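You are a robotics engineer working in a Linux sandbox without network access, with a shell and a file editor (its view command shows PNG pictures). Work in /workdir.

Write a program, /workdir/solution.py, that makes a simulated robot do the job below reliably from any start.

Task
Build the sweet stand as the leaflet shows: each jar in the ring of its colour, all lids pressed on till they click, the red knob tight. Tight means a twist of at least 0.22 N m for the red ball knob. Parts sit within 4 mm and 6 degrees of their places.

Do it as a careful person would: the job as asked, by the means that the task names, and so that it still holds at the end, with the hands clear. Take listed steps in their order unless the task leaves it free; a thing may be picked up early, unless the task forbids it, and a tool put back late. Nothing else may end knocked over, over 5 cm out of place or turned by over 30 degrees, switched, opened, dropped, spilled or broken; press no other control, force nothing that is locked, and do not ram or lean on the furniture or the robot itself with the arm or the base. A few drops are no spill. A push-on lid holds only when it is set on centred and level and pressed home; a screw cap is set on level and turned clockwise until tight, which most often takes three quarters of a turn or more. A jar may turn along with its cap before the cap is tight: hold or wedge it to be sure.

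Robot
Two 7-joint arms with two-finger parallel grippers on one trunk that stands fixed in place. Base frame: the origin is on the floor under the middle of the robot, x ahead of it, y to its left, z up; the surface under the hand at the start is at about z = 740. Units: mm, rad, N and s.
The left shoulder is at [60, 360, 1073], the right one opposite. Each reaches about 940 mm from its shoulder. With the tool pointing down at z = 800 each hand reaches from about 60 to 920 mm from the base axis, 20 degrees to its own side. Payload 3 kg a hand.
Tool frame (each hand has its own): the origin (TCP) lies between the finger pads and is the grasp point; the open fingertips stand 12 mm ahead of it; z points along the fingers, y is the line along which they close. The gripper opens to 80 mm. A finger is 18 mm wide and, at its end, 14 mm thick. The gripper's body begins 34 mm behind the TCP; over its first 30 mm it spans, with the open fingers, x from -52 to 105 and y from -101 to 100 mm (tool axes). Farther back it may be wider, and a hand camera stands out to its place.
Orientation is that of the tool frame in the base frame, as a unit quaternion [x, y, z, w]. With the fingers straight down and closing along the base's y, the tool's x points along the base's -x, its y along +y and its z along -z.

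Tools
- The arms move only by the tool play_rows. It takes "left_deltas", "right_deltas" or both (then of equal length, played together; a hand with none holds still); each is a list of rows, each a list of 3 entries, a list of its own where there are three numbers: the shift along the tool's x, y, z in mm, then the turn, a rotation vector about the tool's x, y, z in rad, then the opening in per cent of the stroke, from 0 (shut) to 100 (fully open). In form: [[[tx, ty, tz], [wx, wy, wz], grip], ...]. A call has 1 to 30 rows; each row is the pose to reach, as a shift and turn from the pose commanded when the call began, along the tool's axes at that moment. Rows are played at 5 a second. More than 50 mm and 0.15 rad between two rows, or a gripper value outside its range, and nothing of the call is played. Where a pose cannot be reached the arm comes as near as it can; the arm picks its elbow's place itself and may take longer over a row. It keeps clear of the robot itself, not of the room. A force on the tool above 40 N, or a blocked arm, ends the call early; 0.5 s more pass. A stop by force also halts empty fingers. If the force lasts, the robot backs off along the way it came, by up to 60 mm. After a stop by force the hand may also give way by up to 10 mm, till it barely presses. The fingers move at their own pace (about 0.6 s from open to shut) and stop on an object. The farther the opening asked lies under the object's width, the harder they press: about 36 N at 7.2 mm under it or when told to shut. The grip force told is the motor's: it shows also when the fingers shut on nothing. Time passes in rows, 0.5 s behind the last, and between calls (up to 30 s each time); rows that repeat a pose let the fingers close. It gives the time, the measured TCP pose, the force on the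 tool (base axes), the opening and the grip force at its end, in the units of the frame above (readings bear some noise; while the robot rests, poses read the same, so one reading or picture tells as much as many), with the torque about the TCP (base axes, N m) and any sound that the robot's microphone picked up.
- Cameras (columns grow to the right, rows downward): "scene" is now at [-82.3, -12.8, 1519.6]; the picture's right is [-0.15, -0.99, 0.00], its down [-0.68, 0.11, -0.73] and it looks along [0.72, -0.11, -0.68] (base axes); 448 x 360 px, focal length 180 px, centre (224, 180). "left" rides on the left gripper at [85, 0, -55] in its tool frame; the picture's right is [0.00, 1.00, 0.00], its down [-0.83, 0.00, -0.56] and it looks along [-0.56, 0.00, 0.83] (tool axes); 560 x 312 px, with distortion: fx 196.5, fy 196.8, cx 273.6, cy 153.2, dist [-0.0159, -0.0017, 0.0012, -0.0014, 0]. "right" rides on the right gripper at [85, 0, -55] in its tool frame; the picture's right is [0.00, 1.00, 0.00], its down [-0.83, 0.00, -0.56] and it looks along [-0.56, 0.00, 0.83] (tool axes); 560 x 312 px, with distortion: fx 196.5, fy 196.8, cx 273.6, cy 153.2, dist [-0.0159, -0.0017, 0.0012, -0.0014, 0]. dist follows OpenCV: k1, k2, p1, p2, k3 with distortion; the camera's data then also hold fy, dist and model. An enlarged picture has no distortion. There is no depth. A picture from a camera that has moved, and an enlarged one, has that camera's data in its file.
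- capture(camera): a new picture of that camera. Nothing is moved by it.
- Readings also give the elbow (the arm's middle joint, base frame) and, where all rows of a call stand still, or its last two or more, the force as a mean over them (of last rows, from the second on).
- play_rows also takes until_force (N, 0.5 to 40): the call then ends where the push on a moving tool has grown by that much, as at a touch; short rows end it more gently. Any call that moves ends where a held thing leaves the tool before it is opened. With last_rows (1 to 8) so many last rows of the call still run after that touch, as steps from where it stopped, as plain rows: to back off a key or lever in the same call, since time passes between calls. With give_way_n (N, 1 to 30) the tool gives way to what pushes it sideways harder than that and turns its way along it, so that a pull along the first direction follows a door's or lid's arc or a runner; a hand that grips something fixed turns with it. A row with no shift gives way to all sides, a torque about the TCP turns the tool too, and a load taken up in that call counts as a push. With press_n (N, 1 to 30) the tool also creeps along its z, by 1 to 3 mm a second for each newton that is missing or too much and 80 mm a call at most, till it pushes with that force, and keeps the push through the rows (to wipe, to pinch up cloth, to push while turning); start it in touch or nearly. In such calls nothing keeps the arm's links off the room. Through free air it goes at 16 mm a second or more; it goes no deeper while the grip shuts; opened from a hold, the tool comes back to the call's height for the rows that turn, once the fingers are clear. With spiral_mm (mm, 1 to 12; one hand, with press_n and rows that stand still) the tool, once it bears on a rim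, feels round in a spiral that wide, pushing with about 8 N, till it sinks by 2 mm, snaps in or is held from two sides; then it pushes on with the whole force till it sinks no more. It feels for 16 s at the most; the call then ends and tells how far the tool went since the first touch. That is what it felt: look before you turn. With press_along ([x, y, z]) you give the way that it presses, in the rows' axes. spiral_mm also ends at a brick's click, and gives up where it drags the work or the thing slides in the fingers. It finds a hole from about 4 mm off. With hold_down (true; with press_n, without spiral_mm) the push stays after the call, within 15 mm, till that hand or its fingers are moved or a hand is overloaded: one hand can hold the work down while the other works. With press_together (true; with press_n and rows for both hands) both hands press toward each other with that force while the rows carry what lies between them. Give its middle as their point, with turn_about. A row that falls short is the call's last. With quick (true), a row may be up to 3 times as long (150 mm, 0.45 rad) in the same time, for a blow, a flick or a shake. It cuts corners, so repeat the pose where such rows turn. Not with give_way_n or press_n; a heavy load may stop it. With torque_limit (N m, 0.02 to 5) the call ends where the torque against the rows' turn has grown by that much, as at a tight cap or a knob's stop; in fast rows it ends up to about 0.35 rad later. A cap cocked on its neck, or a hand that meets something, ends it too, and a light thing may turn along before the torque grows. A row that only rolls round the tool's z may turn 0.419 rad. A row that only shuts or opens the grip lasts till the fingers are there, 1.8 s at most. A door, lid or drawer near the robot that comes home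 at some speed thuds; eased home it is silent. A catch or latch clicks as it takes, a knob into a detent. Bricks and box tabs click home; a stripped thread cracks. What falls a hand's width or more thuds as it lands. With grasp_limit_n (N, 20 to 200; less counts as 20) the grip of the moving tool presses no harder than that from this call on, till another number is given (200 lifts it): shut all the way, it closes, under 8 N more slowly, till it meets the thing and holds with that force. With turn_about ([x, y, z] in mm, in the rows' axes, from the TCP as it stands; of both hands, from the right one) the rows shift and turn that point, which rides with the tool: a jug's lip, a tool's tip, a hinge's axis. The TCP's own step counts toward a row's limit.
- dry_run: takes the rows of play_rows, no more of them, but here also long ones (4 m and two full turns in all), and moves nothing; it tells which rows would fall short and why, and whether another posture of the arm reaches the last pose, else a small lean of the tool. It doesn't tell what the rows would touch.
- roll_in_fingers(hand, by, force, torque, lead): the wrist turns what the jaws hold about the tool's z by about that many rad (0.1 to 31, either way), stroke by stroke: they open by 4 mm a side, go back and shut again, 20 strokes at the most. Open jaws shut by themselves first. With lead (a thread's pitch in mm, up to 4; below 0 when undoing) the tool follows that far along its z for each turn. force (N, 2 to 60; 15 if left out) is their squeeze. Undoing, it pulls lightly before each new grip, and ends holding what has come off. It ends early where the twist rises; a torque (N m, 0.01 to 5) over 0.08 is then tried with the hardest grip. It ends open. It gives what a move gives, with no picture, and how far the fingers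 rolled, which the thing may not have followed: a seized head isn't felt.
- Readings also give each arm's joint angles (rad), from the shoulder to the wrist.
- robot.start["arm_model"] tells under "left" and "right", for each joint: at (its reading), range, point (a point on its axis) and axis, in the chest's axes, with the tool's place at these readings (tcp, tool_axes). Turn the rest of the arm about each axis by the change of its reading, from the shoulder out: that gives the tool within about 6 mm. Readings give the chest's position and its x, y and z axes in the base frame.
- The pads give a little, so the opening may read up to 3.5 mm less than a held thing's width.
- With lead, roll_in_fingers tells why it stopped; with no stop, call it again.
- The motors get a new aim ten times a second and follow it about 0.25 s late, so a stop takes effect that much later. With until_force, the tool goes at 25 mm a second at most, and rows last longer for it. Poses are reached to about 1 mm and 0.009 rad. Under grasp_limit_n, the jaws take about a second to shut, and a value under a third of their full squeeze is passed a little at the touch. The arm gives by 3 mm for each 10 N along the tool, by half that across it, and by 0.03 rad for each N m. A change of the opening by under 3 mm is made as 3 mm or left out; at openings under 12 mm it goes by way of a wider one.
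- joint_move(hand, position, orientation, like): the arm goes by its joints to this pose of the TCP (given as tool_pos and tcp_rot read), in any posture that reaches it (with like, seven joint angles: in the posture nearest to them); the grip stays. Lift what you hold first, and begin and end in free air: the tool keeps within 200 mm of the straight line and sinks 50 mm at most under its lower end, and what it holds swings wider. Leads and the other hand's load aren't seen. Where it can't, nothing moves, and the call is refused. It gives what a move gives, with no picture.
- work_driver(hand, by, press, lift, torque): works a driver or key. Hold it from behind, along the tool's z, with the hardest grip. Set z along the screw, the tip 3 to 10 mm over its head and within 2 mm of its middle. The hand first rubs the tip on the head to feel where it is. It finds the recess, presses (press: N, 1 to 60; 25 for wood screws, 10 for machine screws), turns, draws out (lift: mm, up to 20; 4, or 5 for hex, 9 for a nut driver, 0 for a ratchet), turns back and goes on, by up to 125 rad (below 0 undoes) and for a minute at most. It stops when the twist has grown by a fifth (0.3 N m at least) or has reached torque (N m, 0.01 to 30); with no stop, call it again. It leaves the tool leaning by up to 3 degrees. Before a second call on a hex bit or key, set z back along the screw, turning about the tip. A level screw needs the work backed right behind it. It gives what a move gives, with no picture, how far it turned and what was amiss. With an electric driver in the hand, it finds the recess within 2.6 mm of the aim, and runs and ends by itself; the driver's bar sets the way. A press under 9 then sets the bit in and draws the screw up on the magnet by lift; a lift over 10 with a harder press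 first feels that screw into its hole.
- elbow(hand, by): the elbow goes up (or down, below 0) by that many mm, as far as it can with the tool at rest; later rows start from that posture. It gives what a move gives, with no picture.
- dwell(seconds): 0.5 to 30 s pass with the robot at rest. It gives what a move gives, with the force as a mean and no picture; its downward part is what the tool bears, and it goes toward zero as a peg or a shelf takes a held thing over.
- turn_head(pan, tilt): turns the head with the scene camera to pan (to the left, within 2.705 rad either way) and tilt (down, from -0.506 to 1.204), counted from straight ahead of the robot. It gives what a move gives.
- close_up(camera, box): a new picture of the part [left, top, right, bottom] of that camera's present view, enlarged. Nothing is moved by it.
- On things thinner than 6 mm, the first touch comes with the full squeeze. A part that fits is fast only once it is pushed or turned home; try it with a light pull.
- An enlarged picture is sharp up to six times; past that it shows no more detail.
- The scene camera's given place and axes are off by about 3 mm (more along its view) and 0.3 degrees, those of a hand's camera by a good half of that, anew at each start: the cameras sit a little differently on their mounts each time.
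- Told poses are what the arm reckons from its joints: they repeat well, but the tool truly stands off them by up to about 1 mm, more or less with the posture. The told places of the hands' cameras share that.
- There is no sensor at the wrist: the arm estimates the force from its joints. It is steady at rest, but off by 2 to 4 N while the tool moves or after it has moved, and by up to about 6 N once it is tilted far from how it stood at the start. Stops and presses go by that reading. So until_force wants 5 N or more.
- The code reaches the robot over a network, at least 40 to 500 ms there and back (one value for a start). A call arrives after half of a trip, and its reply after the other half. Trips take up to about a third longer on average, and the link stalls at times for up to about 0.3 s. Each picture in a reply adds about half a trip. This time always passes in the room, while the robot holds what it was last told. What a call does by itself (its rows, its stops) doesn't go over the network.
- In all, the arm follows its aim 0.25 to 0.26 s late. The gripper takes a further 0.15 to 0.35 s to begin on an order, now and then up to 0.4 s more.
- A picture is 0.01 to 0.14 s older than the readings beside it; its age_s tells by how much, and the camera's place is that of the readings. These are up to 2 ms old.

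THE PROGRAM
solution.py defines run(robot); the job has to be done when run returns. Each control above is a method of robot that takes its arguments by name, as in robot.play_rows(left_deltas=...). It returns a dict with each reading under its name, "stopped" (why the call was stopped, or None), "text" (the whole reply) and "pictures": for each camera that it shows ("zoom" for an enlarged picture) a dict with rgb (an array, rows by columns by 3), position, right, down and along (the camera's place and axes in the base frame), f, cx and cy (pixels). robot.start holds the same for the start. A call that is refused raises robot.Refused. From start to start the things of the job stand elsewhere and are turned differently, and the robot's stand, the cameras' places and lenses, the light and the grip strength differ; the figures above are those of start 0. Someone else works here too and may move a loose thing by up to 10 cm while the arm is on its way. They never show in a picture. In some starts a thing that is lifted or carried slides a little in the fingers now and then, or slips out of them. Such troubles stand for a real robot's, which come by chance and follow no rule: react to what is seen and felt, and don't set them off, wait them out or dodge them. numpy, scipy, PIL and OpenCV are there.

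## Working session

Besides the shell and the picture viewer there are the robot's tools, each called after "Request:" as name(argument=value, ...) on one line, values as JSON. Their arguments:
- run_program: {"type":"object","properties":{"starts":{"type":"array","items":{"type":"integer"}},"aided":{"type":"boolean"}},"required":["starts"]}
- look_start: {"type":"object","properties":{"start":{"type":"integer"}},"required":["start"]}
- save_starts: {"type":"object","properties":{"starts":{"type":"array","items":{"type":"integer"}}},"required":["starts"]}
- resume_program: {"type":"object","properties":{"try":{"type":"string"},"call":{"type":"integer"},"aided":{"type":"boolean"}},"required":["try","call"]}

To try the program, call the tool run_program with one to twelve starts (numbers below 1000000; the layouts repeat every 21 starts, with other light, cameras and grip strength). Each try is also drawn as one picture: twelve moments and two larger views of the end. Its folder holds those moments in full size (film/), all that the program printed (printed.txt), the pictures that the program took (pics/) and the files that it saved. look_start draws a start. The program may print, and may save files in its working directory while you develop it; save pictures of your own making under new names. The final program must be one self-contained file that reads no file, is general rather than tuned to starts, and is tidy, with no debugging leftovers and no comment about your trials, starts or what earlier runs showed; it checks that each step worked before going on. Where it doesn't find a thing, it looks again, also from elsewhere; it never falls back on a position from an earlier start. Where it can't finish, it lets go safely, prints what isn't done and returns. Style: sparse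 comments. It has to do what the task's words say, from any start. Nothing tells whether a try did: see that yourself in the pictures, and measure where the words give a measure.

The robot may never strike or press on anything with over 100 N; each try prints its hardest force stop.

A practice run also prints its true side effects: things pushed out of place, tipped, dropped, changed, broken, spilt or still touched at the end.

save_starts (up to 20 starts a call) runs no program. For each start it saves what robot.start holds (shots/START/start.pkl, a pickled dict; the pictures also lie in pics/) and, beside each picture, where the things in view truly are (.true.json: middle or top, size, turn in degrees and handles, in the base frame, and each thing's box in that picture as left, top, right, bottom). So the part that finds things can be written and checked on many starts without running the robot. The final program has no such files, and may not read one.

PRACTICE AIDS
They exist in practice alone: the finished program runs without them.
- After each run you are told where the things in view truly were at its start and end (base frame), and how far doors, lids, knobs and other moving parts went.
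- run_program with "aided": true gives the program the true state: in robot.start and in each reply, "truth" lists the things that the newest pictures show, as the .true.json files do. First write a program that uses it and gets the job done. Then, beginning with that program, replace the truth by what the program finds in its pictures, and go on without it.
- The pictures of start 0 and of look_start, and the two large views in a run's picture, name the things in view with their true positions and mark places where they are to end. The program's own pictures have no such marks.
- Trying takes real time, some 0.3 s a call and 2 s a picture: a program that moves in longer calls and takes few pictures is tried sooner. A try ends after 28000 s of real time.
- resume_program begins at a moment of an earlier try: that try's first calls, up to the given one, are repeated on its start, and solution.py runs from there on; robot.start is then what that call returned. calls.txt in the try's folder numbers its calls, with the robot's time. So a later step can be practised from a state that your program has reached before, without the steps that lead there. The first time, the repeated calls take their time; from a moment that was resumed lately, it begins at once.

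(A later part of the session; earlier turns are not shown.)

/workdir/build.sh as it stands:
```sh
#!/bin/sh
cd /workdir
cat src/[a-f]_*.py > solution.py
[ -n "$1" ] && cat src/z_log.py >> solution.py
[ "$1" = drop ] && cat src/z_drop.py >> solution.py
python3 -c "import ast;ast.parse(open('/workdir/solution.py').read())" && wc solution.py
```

```bash
cd /workdir; wc src/*; cat src/e_*.py src/f_*.py
```

```text
  154   929  6235 src/a_kin.py
  271  1559 12632 src/b_move.py
  209  1558 10946 src/c_see.py
  201  1658 11233 src/d_parts.py
  148   991  7859 src/e_survey.py
  748  4313 36885 src/f_job.py
   22   156  1273 src/z_drop.py
   49   311  2412 src/z_lay.py
   81   745  5611 src/z_log.py
   19   107   931 src/z_resume.py
 1902 12327 96017 total


class TopView:
    """Pictures from above, laid on level planes over the table."""
    STEP = 2.0
    CELLS = np.stack(np.meshgrid(np.arange(440, 1000, STEP), np.arange(-760, 440, STEP), indexing='ij'), -1)

    def __init__(self, views):
        self.views = views
        self.room = np.full(self.CELLS.shape[:2], np.inf)

    def layers(self, z):
        cells = np.dstack([self.CELLS, np.full(self.CELLS.shape[:2], z)])
        for view in self.views:
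            pixels = view.project(cells)
            yield view.sample(view.tones, pixels), view.sample(view.free, pixels) > 0.9

    @staticmethod
    def slope(image, blur):
        down, right = np.gradient(cv2.GaussianBlur(image.astype(np.float32), (0, 0), blur))
        return down + 1j * right

    def offsets(self, reach):
        steps = self.STEP * np.arange(-int(reach / self.STEP), int(reach / self.STEP) + 1)
        return np.add.outer(steps, 1j * steps)

    def at(self, image, cells):
        return image[tuple(((cells - self.CELLS[0, 0]) / self.STEP).astype(int).T)]

    def ridge(self, distance):
        return np.maximum(0, 1 - abs(distance) / self.STEP)

    def edges(self, z, mix, blur, power):
        """Directions of the edges at a height, as complex numbers; with power 2 either side may be the brighter."""
        total, count = 0, 0.7
        for tones, seen in self.layers(z):
            slope = self.slope(tones @ mix, blur)
            total, count = total + seen * (-slope / (abs(slope) + 0.025)) ** power, count + seen
        return total / count

    def circles(self, z, radii, mix, blur=0.7, power=1):
        """How well level circles are outlined around each cell; a negative radius is a hole."""
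        offset, kernel = self.offsets(max(radii) + 4), 0
        for r in radii:
            rim = self.ridge(abs(offset) - abs(r))
            kernel = kernel + rim / rim.sum() * (-np.sign(r) * np.exp(-1j * np.angle(offset))) ** power
        return fftconvolve(self.edges(z, mix, blur, power), kernel / len(radii), 'same').real

    def bars(self, z, length, radius):
        """How well a lying tube is outlined around each cell."""
        edges, best = self.edges(z, LIGHT, 0.6, 2), -1
        for turn in np.exp(1j * np.arange(0, np.pi, 10 / length)):
            offset = self.offsets(length / 2 + 6) / turn
            along, across = abs(offset.real) - length / 2, abs(offset.imag) - radius
            kernel = 2 * self.ridge(along) * (across < 0) - self.ridge(across) * (along < 0)
            best = np.maximum(best, fftconvolve(edges, kernel / abs(kernel).sum() / turn ** 2, 'same').real)
        return best

    def sweets(self, z):
        """How lumpy and of what colour each cell is."""
        lumps, colour, count = 0, 0, 1e-6
        for tones, seen in self.layers(z):
            slope = self.slope(tones @ LIGHT, 0.5)
            slope = seen * slope / (abs(slope) + 0.06)
            square = slope ** 2
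            energy, a, b = (cv2.GaussianBlur(image, (0, 0), 3) for image in (abs(square), square.real, square.imag))
            lumps, count = lumps + seen * np.log(energy - np.hypot(a, b) + 0.01), count + seen
            colour = colour + seen[..., None] * (tones - tones.mean(2, keepdims=True))
        lumps = np.exp((lumps + 0.3 * np.log(0.01)) / (count + 0.3))
        return cv2.GaussianBlur(lumps, (0, 0), 5), cv2.GaussianBlur(colour / count[..., None], (0, 0), 4)

    def trays(self):
        """The two blue trays, the left one first; none unless both are seen."""
        blue, count = 0, 1e-6
        for tones, seen in self.layers(TABLE + 10):
            blue, count = blue + seen * (tones[..., 2] - tones[..., 0] > 0.25), count + seen
        yaws, covers = np.arange(-9, 9.1, 1.5) * DEG, []
        for yaw in yaws:
            offset = self.offsets(200) * np.exp(-1j * yaw)
            inside = (abs(offset.real) < TRAY_SIZE[0] / 2) & (abs(offset.imag) < TRAY_SIZE[1] / 2)
            covers.append(fftconvolve(blue / count, inside / inside.sum(), 'same'))
        trays = []
        for side in (1, -1):
            cover = np.array(covers) * (side * (self.CELLS[..., 1] + 170) > 150)
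            k, i, j = np.unravel_index(cover.argmax(), cover.shape)
            if cover.max() > 0.2:
                trays.append(Tray(self.CELLS[i, j], yaws[k]))
        return trays if len(trays) == 2 else []

    def likeness(self, part, level):
        """How much each cell looks like the middle of this part, standing or fallen on a level."""
        if part.kind is JAR:
            lumps, colours = self.sweets(level + 42)
            return 2 * lumps * np.exp(-(norm(colours - COLOURS[part.colour]) / 0.4) ** 2)
        if part.kind in (LONG, SHORT):
            standing = self.circles(level + part.height, [10, -5.5], LIGHT, 0.5)
            return np.maximum(standing, self.bars(level + 10, part.height, 10))
        if part.kind is KNOB:
            return self.circles(level + 19, [17], tone('red'), 1)
        if part.kind is LID:
            return np.maximum(*(self.circles(level + z, [r], LIGHT, power=2) for z, r in ((10, 25), (23, 23))))
        return self.circles(level + TIER_PLATE, [part.radius], LIGHT, power=2)

    def claim(self, score, radius, least):
        """The best cell that no other part takes up, if it is good enough."""
        score = np.where(self.room > radius - 4, score, -1)
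        if score.max() < least:
            return None
        cell = self.CELLS.reshape(-1, 2)[score.argmax()]
        self.keep_off(cell, radius)
        return cell

    def keep_off(self, pos, radius):
        self.room = np.minimum(self.room, norm(self.CELLS - pos[:2]) - radius)

    def find(self, parts, trays):
        """Fits for those of the parts that are seen standing on the table or the trays."""
        lumps, colours = self.sweets(TABLE + 55)
        detectors = {
            BASE: lambda: (self.circles(TABLE + PLATE, [112], LIGHT, power=2), 0.3),
            TIER: lambda: (self.circles(TABLE + 8, [86], LIGHT), 0.48),
            LONG: lambda: (self.circles(TABLE + 127, [10, -5.5], LIGHT, 0.5), 0.43),
            SHORT: lambda: (self.circles(TABLE + 62, [10, -5.5], LIGHT, 0.5), 0.45),
            LID: lambda: (self.circles(TABLE + 14, [25.5], LIGHT) - lumps / 2, 0.44),
            KNOB: lambda: (self.circles(TABLE + 24, [17], tone('red'), 1) - lumps, 0.35)}
        found = {}
        for kind, detector in detectors.items():
            wanted = [part for part in parts if part.kind is kind]
            if wanted:
                score, least = detector()
                found.update({part: self.claim(score, part.radius, least) for part in wanted})
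        jars = [part for part in parts if part.kind is JAR]
        lumps[(self.CELLS[..., 0] > 900) & (self.CELLS[..., 1] < -200)] = 0
        cells = [cell for cell in (self.claim(lumps, 24, 0.18) for _ in jars) if cell is not None]
        if cells:
            misfit = norm(self.at(colours, cells)[:, None] - [COLOURS[jar.colour] for jar in jars])
            found.update({jars[j]: cells[i] for i, j in zip(*linear_sum_assignment(misfit ** 2)) if misfit[i, j] < 0.4})
        return {part: self.refine(part, cell, trays) for part, cell in found.items() if cell is not None}

    def refine(self, part, cell, trays):
        pos = np.append(cell, TABLE if part.kind is BASE else floor_at(cell, trays))
        if part.kind not in (BASE, TIER):
            span = 8 if part.kind is JAR else 4
            return match(self.views, part.outline, pos, np.eye(3), [X, Y], (span, span))
        turns = rot_z(np.arange(0, 360, 3) * DEG)
        merit = [sum(view.agreement(*edges[1:]).sum() for view in self.views
                     for edges in [view.edges(part.outline, pos, R, ())] if len(edges[0])) for R in turns]
        return match(self.views, part.outline, pos, turns[np.argmax(merit)], [X, Y, TURN], (4, 4, 4))


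HOVER = 90.0
SIDESTEPS = [0 * UP] + [polar(r, a, 0) for r, first in ((1.6, 0), (2.8, 30), (3.2, 0)) for a in range(first, 360, 60)]
LOOKOUTS = {'left': [(660, 330, 180), (820, 230, 180), (660, 120, 180), (810, 30, 170)],
            'right': [(660, -560, 180), (820, -440, 180), (660, -310, 180), (800, -130, -170), (640, -50, -170)]}
PARKING = {'left': (430, 300, 1080), 'right': (430, -480, 1080)}
UNSEEN = [(760, -170, 110, TABLE, 1015), (780, 150, 200, TABLE, 875)]  # kept clear of till the table has been seen
TWIST, LEAD = 0.38, 1.25
EASY_REACH = 920.0


class Plan(NamedTuple):
    grasp: Grasp
    height: float  # of the pads over the foot
    take: Stance
    put: Stance
    cost: float


class Scene:
    """Knows where the parts are, and looks for them."""

    def __init__(self, robot):
        self.robot = robot
        self.left, self.right = self.arms = Arm(robot, 'left'), Arm(robot, 'right')
        self.base, self.rod = Part('base', BASE), Part('rod', ROD)
        self.tier, self.knob = Part('upper tier', TIER), Part('knob', KNOB)
        self.long, self.short = Part('long sleeve', LONG), Part('short sleeve', SHORT)
        self.jars = {colour: Part(colour + ' jar', JAR, colour) for colour in COLOURS}
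        self.lids = [Part('lid', LID) for _ in COLOURS]
        self.parts = [self.base, self.rod, self.tier, self.long, self.short, self.knob, *self.jars.values(), *self.lids]
        self.trays, self.obstacles, self.overviews = [], {}, []
        self.rng = np.random.default_rng(0)

    def known(self, *skip):
        return [part for part in self.parts if part.pos is not None and part not in skip]

    def cylinders(self, *skip):
        return [cylinder for part in self.known(*skip) for cylinder in part.cylinders()]

    def space(self, arm, *skip):
        other = self.left if arm is self.right else self.right
        things = self.cylinders(arm.held, *skip) + [*self.obstacles.values()] if self.base.on_stand else UNSEEN
        return Space(things + other.cylinders(), self.trays)

    def go(self, arm, poses):
        """Goes to the easiest of these poses of the tool; tells whether there was one within reach."""
        space = self.space(arm)
        postures = np.vstack([arm.postures(p, R) for p, R in poses])
        if not len(postures):
            return False
        cost = arm.strain(postures, space) + 0.05 * norm(postures - arm.q)
        for i in cost.argsort()[:200]:
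            if np.isfinite(cost[i]) and arm.gaps(postures[i], space) > 10:
                arm.travel(postures[i], space)
                return True
        return False

    def park(self, arm):
        if not arm.parked:
            arm.parked = self.go(arm, [(np.array(PARKING[arm.side]), attitude(yaw * DEG, 0.0)) for yaw in (-30, 0, 30)])

    def call_on(self, arm):
        self.park(self.left if arm is self.right else self.right)

    def picture(self, arm, box):
        return self.robot.close_up(camera=arm.side, box=[int(round(edge)) for edge in box])['pictures']['zoom']

    def calibrate(self, arm):
        """Finds how the camera sits on the hand, from the pads of the open fingers."""
        arm.jaws(80)
        mount, share = mount_from(self.picture(arm, (134, 156, 414, 312)))
        if share > 0.5:
            arm.mount = mount

    def look(self, arm, points, margin):
        """An enlarged view of these points and a margin round them, with the fingers masked."""
        d = (np.array(points) - arm.p - arm.R @ CAMERA) @ arm.R @ CAMERA_AXES
        depth = np.maximum(d[:, 2:], 40)
        pixels, pad = PICTURE / 2 - [6, 3] + FOCAL * d[:, :2] / depth, FOCAL * margin / depth
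        low, high = np.maximum((pixels - pad).min(0), 0), np.minimum((pixels + pad).max(0), PICTURE)
        size = PICTURE * np.clip(max(*((high - low) / PICTURE), FOCAL / depth.min() / 3.8), 0.2, 1)
        corner = np.clip((low + high - size) / 2, 0, PICTURE - size)
        view = View(self.picture(arm, np.r_[corner, corner + size]), arm.mount)
        view.cover_hand(arm.opening)
        return view

    def inspect(self, arm, point, height=150.0, margin=50, aside=polar(28, 180, 0)):
        """A view of the point from a height over it and a little aside."""
        self.call_on(arm)
        for height in (height, height + 60, height + 120):
            eye = point + aside + height * UP
            turns = attitude(YAWS[::4], np.arctan2(-aside @ rot_z(YAWS[::4]), height)[:, 0] - 19 * DEG)
            if self.go(arm, [(eye - R @ CAMERA, R) for R in turns]):
                return self.look(arm, [point], margin)
        raise Trouble('no place to look from')

    def move_stand(self, pos, R):
        if not self.base.on_stand:
            self.base.pos = self.rod.pos = pos
            self.base.on_stand = self.rod.on_stand = True
        origin, turn = self.base.pos, R @ self.base.R.T
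        for part in self.parts:
            if part.on_stand:
                part.pos, part.R = pos + turn @ (part.pos - origin), turn @ part.R

    def locate(self, part, view, span):
        """Measures where a part stands; one that is hidden from this view keeps its place."""
        fit = part.fit([view], span, self.cylinders(part))
        if fit.points and fit.share < max(0.25, 0.45 - 0.07 * (part.misses + part.fitted)):
            part.misses += 1
            part.astray = (part.on_stand or part.misses > 1) and part.kind not in (BASE, ROD)
            raise Trouble(f'the {part.name} is not where it was')
        if part is self.base:
            self.move_stand(fit.pos, fit.R)
        else:
            part.pos, part.R = fit.pos, fit.R

    def overview(self, spread):
        views = []
        for arm in self.arms:
            self.call_on(arm)
            for x, y, yaw in LOOKOUTS[arm.side]:
                R = attitude(yaw * DEG, -24 * DEG)
                eye = np.r_[[x, y] + self.rng.uniform(-spread, spread, 2), 1180]
                if self.go(arm, [(eye - R @ CAMERA, R)]):
                    views.append(View(self.picture(arm, (82, 0, 466, 214)), arm.mount))
        return views

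    def survey(self):
        """Finds the trays, the base and the parts beside it from above; new and moved ones anywhere on the table."""
        for part in self.known():
            part.astray |= part.lies()
        parts = [self.base] + [part for part in self.parts
                               if part.kind not in (BASE, ROD) and not part.on_stand and not part.astray]
        for spread in (15 * self.base.on_stand, 40, 40):
            self.overviews = self.overview(spread)
            top = TopView(self.overviews)
            self.trays = self.trays or top.trays()
            if not self.trays:
                continue
            parts = [part for part in parts
                     if part.pos is None or part.fit(top.views, 3, self.cylinders(part)).share < 0.5]
< truncated lines 304-588 >
...he handiest first."""
        left, right = self.trays
        between = Tray((left.middle + right.middle) / 2, 0.0)
        others = np.array(self.cylinders(*skip) + [*self.obstacles.values()])
        spots = []
        for xy in TopView.CELLS[::10, ::10].reshape(-1, 2):
            depths = np.array([tray.depth(xy) for tray in (left, right, between)])
            room = min(*abs(depths[:2]) + 10, depths.max() + 10, *norm(others[:, :2] - xy) - others[:, 2])
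            if room > radius + 22:
                spots.append((norm(xy - (600, -40)) - 3 * min(room - radius, 60), np.r_[xy, floor_at(xy, self.trays)]))
        chosen = []
        for _, spot in sorted(spots, key=lambda entry: entry[0]):
            if all(norm(spot - other) > 45 for other in chosen):
                chosen.append(spot)
        return chosen[:12]

    def set_down(self, arm, spot, R):
        part = arm.held
        doubt = 0 if self.look_at_hold(arm) else min(arm.slack(), 15)
        R = self.levelled(arm, R)
        foot = part.foot_over(spot, R @ arm.axes[:, 2])
        arm.jump(foot + (18 + doubt) * UP - R @ arm.foot, R)
        self.sink(arm, foot[2] - 12)
        if not self.rests_within(arm, foot[2], 9 + doubt):
            self.obstacles['touched'] = (*spot[:2], 30, TABLE, arm.foot_pos()[2])
            raise Trouble(f'no room for the {part.name}')
        self.release(arm, np.r_[arm.foot_pos()[:2], foot[2]], on_stand=False)
        arm.back_out()

    def put_aside(self, arm):
        part = arm.held
        pitch = np.arctan2(-arm.axes[0, 2], -arm.axes[2, 2])
        grasp = Grasp((PAD - arm.foot) @ arm.axes[:, 2], arm.opening, arm.opening)
        turn = wrap(heading(self.base.R) - heading(attitude(YAWS, pitch + 0 * YAWS) @ arm.axes))
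        slant = tilt(part.R) if abs(pitch) > 65 * DEG else 0.0
        for spot in self.free_spots(part.span(slant), part):
            costs, stances = self.puts(arm, part, spot, HOVER, slant=slant)(grasp, pitch)
            i = (costs + (part is self.tier) * 3 * turn ** 2).argmin()
            if np.isfinite(costs[i]):
                self.come_over(arm, stances[i])
                return self.set_down(arm, spot, stances[i].R)
        raise Trouble(f'no place to put the {part.name} down')

    def arms_for(self, part):
        return self.arms if part.pos[1] > -150 else [self.right]

    def relay(self, part, slant, suits=None):
        """Puts the part at a slant on the first free spot that suits; tells whether an arm had a way."""
        for arm in self.arms:
            self.park(arm)
        holds, takes = part.relay_holds(slant), {arm: self.takes(arm, part) for arm in self.arms_for(part)}
        takes = {arm: takes[arm] for arm in takes if any(np.isfinite(takes[arm](*hold[1:])[0].min()) for hold in holds)}
        for spot in filter(suits or np.any, self.free_spots(part.span(slant), part) if takes else []):
            plans = {arm: self.plan(part, holds, takes[arm], self.puts(arm, part, spot, HOVER, slant=slant))
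                     for arm in takes}
            if any(plans.values()):
                arm, lay = min(filter(plans.get, plans), key=lambda arm: plans[arm].cost), part.lies()
                self.take(arm, part, plans[arm])
                self.set_down(arm, spot, plans[arm].put.R)
                if lay:
                    self.search(part)
                return True
        return False

    def move_closer(self, part, puts):
        """Brings the part a step nearer to standing where the right arm can take it for fitting."""
        def handy(spot):
            twin = Part(part.name, part.kind)
            twin.pos, twin.R = spot, self.base.R
            return self.plan(twin, part.fitting_holds(), self.takes(self.right, twin, part), puts)

        if not part.lies():
            return self.relay(part, 0.0, handy)
        for turning, slant in enumerate(part.next_slants()):
            for _ in range(2 if part.kind in (LONG, SHORT) else 1):
                if not slant and self.relay(part, slant, handy) or self.relay(part, slant):
                    part.turned_round += turning
                    return True
                if part.kind in (LONG, SHORT):
                    part.reverse()
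        return False

    def clear_way(self, part):
        """Moves one of the loose parts that bar the best way to this one."""
        loose = [other for other in self.known(part) if not other.on_stand and other is not self.tier]
        ways = []
        for arm in self.arms_for(part):
            takes = self.takes(arm, part, *loose)
            for dislike, grasp, pitch in part.relay_holds(part.next_slants()[-1]):
                for cost, stance in zip(*takes(grasp, pitch)):
                    if np.isfinite(cost):
                        balls = arm.sweep(stance, grasp.opening, part.kind.rise if part.on_stand else HOVER)
                        barring = [other for other in loose if gap_to(other.cylinders(), *balls) < 12]
                        ways.append((dislike + cost + 1.5 * len(barring), barring, balls))
        _, barring, balls = min(ways, key=lambda way: way[0], default=(0, [], None))
        for other in barring:
            def suits(spot):
                return gap_to([(*spot[:2], other.radius, TABLE, spot[2] + other.height)], *balls) > 25

            if self.relay(other, other.righted(), suits):
                return True
        return False

    def draw_in(self, part):
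        """Moves a part closer that stands at the end of the arms' reach, while the stand does not yet bar the way."""
        for _ in range(5):
            if part.pos is None or min(norm(part.middle() - arm.kin.shoulder) for arm in self.arms) < EASY_REACH:
                return
            if not self.relay(part, part.righted()) and not self.clear_way(part):
                return

    def fetch(self, candidates, seat, support=None):
        """Carries the first of these parts that the right arm can fit over seat, and gives the tool's axes there."""
        for _ in range(8):
            candidates = [part for part in candidates if part.pos is not None]
            if not candidates:
                raise Trouble('a part is missing')
            self.call_on(self.right)
            puts = {part: self.puts(self.right, part, seat, part.kind.rise, support) for part in candidates}
            for part in (part for part in candidates if not part.lies()):
                plan = self.plan(part, part.fitting_holds(), self.takes(self.right, part), puts[part])
                if plan:
                    part.seat = seat
                    self.take(self.right, part, plan)
                    return plan.put.R
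            if not any(map(self.move_closer, candidates, puts.values())) and not any(map(self.clear_way, candidates)):
                break
        for part in candidates:
            part.misses += 1
        raise Trouble(f'no way to fetch the {candidates[0].name}')

    def free_hands(self):
        for arm in self.arms:
            if arm.held:
                arm.stay()
                arm.back_out()
                self.put_aside(arm)
            elif arm.grip == 0:
                arm.jaws(arm.opening + 12)
            arm.back_out()


class Job(Handling):
    """The steps of the leaflet. Each may be begun again after a setback."""

    def __init__(self, robot):
        super().__init__(robot)
        lower, upper = ([self.jars[colour] for colour in rings] for rings in (LOWER, UPPER))
        self.stages = [(self.seat_jar, lower[:3], 'in its ring'), (self.draw_in, [self.knob], 'within reach'),
                       (self.seat_jar, lower[3:], 'in its ring'), (self.close_jar, lower, 'closed'),
                       *[(self.thread, [part], 'on the rod') for part in (self.long, self.tier, self.short)],
                       (self.start_knob, [self.knob], 'on the rod'), (self.tighten, [self.knob], 'tight'),
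                       (self.seat_jar, upper[:], 'in its ring'), (self.close_jar, upper, 'closed')]

    def seat_jar(self, jar):
        arm, plate = self.right, self.base if jar.colour in LOWER else self.tier

        def seat():
            return plate.ring(jar.colour)

        if not (jar.on_stand and jar.stands_at(seat())):
            R = self.line_up(self.fetch([jar], seat()), plate, 10, seat, RING_HEIGHT + 6)
            self.enter(arm, R, seat()[2] - 4, 8)
            self.release(arm, seat())
            arm.back_out()
            self.locate(jar, self.look(arm, [jar.pos, jar.pos + 40 * UP], 36), 3)
        jar.pos, jar.R, jar.fitted = np.r_[jar.pos[:2], seat()[2]], np.eye(3), True

    def close_jar(self, jar):
        arm = self.right

        def seat():
            return jar.pos + LID_SEAT * UP

        if any(lid.fitted and norm(lid.pos - seat()) < 15 for lid in self.lids):
            return
        lids = [lid for lid in self.lids if not lid.fitted and lid.pos is not None]
        lids.sort(key=lambda lid: -norm(lid.pos - arm.kin.shoulder))
        fallen = [lid for lid in lids if (lid.on_stand or lid.lies()) and lid.misses < 2]
        R = self.line_up(self.fetch(fallen or lids, seat(), jar), jar, 3, seat, 15, LID_SEAT - 15)
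        self.enter(arm, R, seat()[2] - 4, 9)
        for force in (20, 26, 30):
            if 'snap' not in arm.heard:
                arm.stay(8, press_n=force, press_along=(-arm.R[2]).tolist())
        if 'snap' not in arm.heard:
            arm.slide(-4 * UP, 0.3, until_force=9)
        if 'snap' not in arm.heard:
            raise Trouble(f'no click from the lid of the {jar.name}')
        arm.slide(0.25 * max(0, arm.force[2]) * UP)
        arm.held.fitted = True
        self.release(arm, seat())
        arm.back_out()

    def place(self, part):
        return self.rod.pos + STACK[part.kind] * UP

    def over_rod(self, part):
        """Fetches the part and lines it up just over the rod's tip."""
        mark = {SHORT: self.rod, KNOB: self.short}.get(part.kind)

        def tip():
            return np.r_[(mark or self.rod).pos[:2], TABLE + ROD_TOP]

        if not mark and not part.on_stand:
            self.locate(self.rod, self.inspect(self.right, tip()), 5)
        return self.line_up(self.fetch([part], self.place(part)), mark, 4, tip, 6, 25 if mark else 0)

    def in_place(self, part):
        turned = abs(wrap(heading(part.R) - heading(self.base.R))) if part is self.tier else 0
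        return part.on_stand and part.stands_at(self.place(part)) and turned < 3.5 * DEG

    def thread(self, part):
        arm, level = self.right, self.place(part)[2]
        if not self.in_place(part):
            self.enter(arm, self.over_rod(part), TABLE + ROD_TOP - 22, 3)
            self.sink(arm, level + 16, 4, 12)
            if self.sink(arm, level - 10) < 4 or not self.rests_within(arm, level, 14):
                raise Trouble(f'the {part.name} does not come to rest at its height')
            self.release(arm, self.place(part))
            arm.back_out()
            top = part.pos + part.height * UP
            self.locate(part, self.inspect(arm, top, TABLE + 400 - top[2], 25 + part.radius), 3)
            if not self.in_place(part):
                raise Trouble(f'the {part.name} is off its place')
        part.pos, part.fitted = np.r_[part.pos[:2], level], True

    def start_knob(self, knob):
        """Turns the knob onto its thread, till it holds against a light pull."""
        if knob.fitted:
            return
        arm = self.right
        self.over_rod(knob)
        start, tip = arm.foot_pos(), TABLE + ROD_TOP
        for sidestep in SIDESTEPS[:1] + SIDESTEPS[7:13]:
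            arm.roll(-1.2 - arm.q[6])
            arm.jump(start + sidestep - arm.R @ arm.foot, arm.R)
            if self.sink(arm, tip - 7) > 2:
                arm.roll(2.8, press_n=5)
                low = arm.p[2]
                for _ in range(2):
                    arm.slide(6 * UP, 0.4, until_force=7)
                if arm.p[2] < low + 2:
                    knob.fitted = True
                    self.release(arm, np.r_[self.rod.pos[:2], tip - 2])
                    return arm.back_out()
            arm.slide((start[2] - arm.foot_pos()[2]) * UP)
        raise Trouble('the knob does not take the thread')

    def tighten(self, knob):
        arm, grasp = self.right, KNOB.grasps[0]
        costs, stances = self.puts(arm, knob, knob.pos, KNOB.rise)(grasp, 0.0)
        if np.isinf(costs.min()):
            raise Trouble('the knob is out of reach')
        self.reach_round(arm, knob, stances[costs.argmin()], grasp, grasp.height + 4)
        rolled, stops = 0, 0
        for _ in range(6):
            reply = arm.call(self.robot.roll_in_fingers, hand=arm.side, by=20, force=20, torque=TWIST, lead=LEAD)
            rolled += reply['fingers rolled']
            stops = stops + 1 if 'rose to the torque' in reply['text'] else 0
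            if stops >= (1 if rolled > 20 else 2):
                knob.pos = self.place(knob)
                arm.jaws(grasp.opening)
                return arm.back_out()
        raise Trouble('the knob does not come tight')

    def recover(self):
        self.free_hands()
        self.survey()
        for part in self.parts:
            if part.astray:
                self.search(part)

    def build(self):
        """Works through the steps, and stops at one that keeps failing."""
        for arm in self.arms:
            self.calibrate(arm)
        setbacks, unsure = 0, True
        for step, parts, _ in self.stages:
            while parts and setbacks < 6:
                try:
                    if unsure:
                        self.recover()
                    unsure = False
                    step(parts[0])
                    parts.pop(0)
                    setbacks = 0
                except Trouble as trouble:
                    print('setback:', trouble)
                    setbacks, unsure = setbacks + 1, True
                    if setbacks % 2 == 0:
                        parts.append(parts.pop(0))

    def report(self):
        undone = [f'the {part.name} is not {state}' for _, parts, state in self.stages for part in parts]
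        undone += [f'the {part.name} has left its place' for part in self.parts if part.fitted and not part.on_stand]
        return 'Not done: ' + '; '.join(undone) if undone else 'The stand is built.'

    def withdraw(self):
        """Clears both hands; what cannot be put aside is lowered where it is."""
        try:
            self.free_hands()
        except Trouble:
            for arm in self.arms:
                if arm.held:
                    arm.way_out = arm.p[2]
                    self.sink(arm, TABLE - 10, 3, 8)
                    self.release(arm, arm.foot_pos(), on_stand=False)
            self.free_hands()
        for arm in self.arms:
            self.park(arm)


def run(robot):
    job = Job(robot)
    try:
        job.build()
    finally:
        with suppress(Trouble):
            job.withdraw()
        print(job.report())
```

```bash
cd /workdir; ./build.sh; awk 'length>120' solution.py | wc -l; grep -n "print(" solution.py; cp solution.py tmp/solution_v9.py; rm -rf tmp/src_v9; cp -r src tmp/src_v9
```

```text
 1731 11008 85790 solution.py
0
1229:        print(f'the {part.name} is not found')
1699:                    print('setback:', trouble)
1731:        print(job.report())
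```

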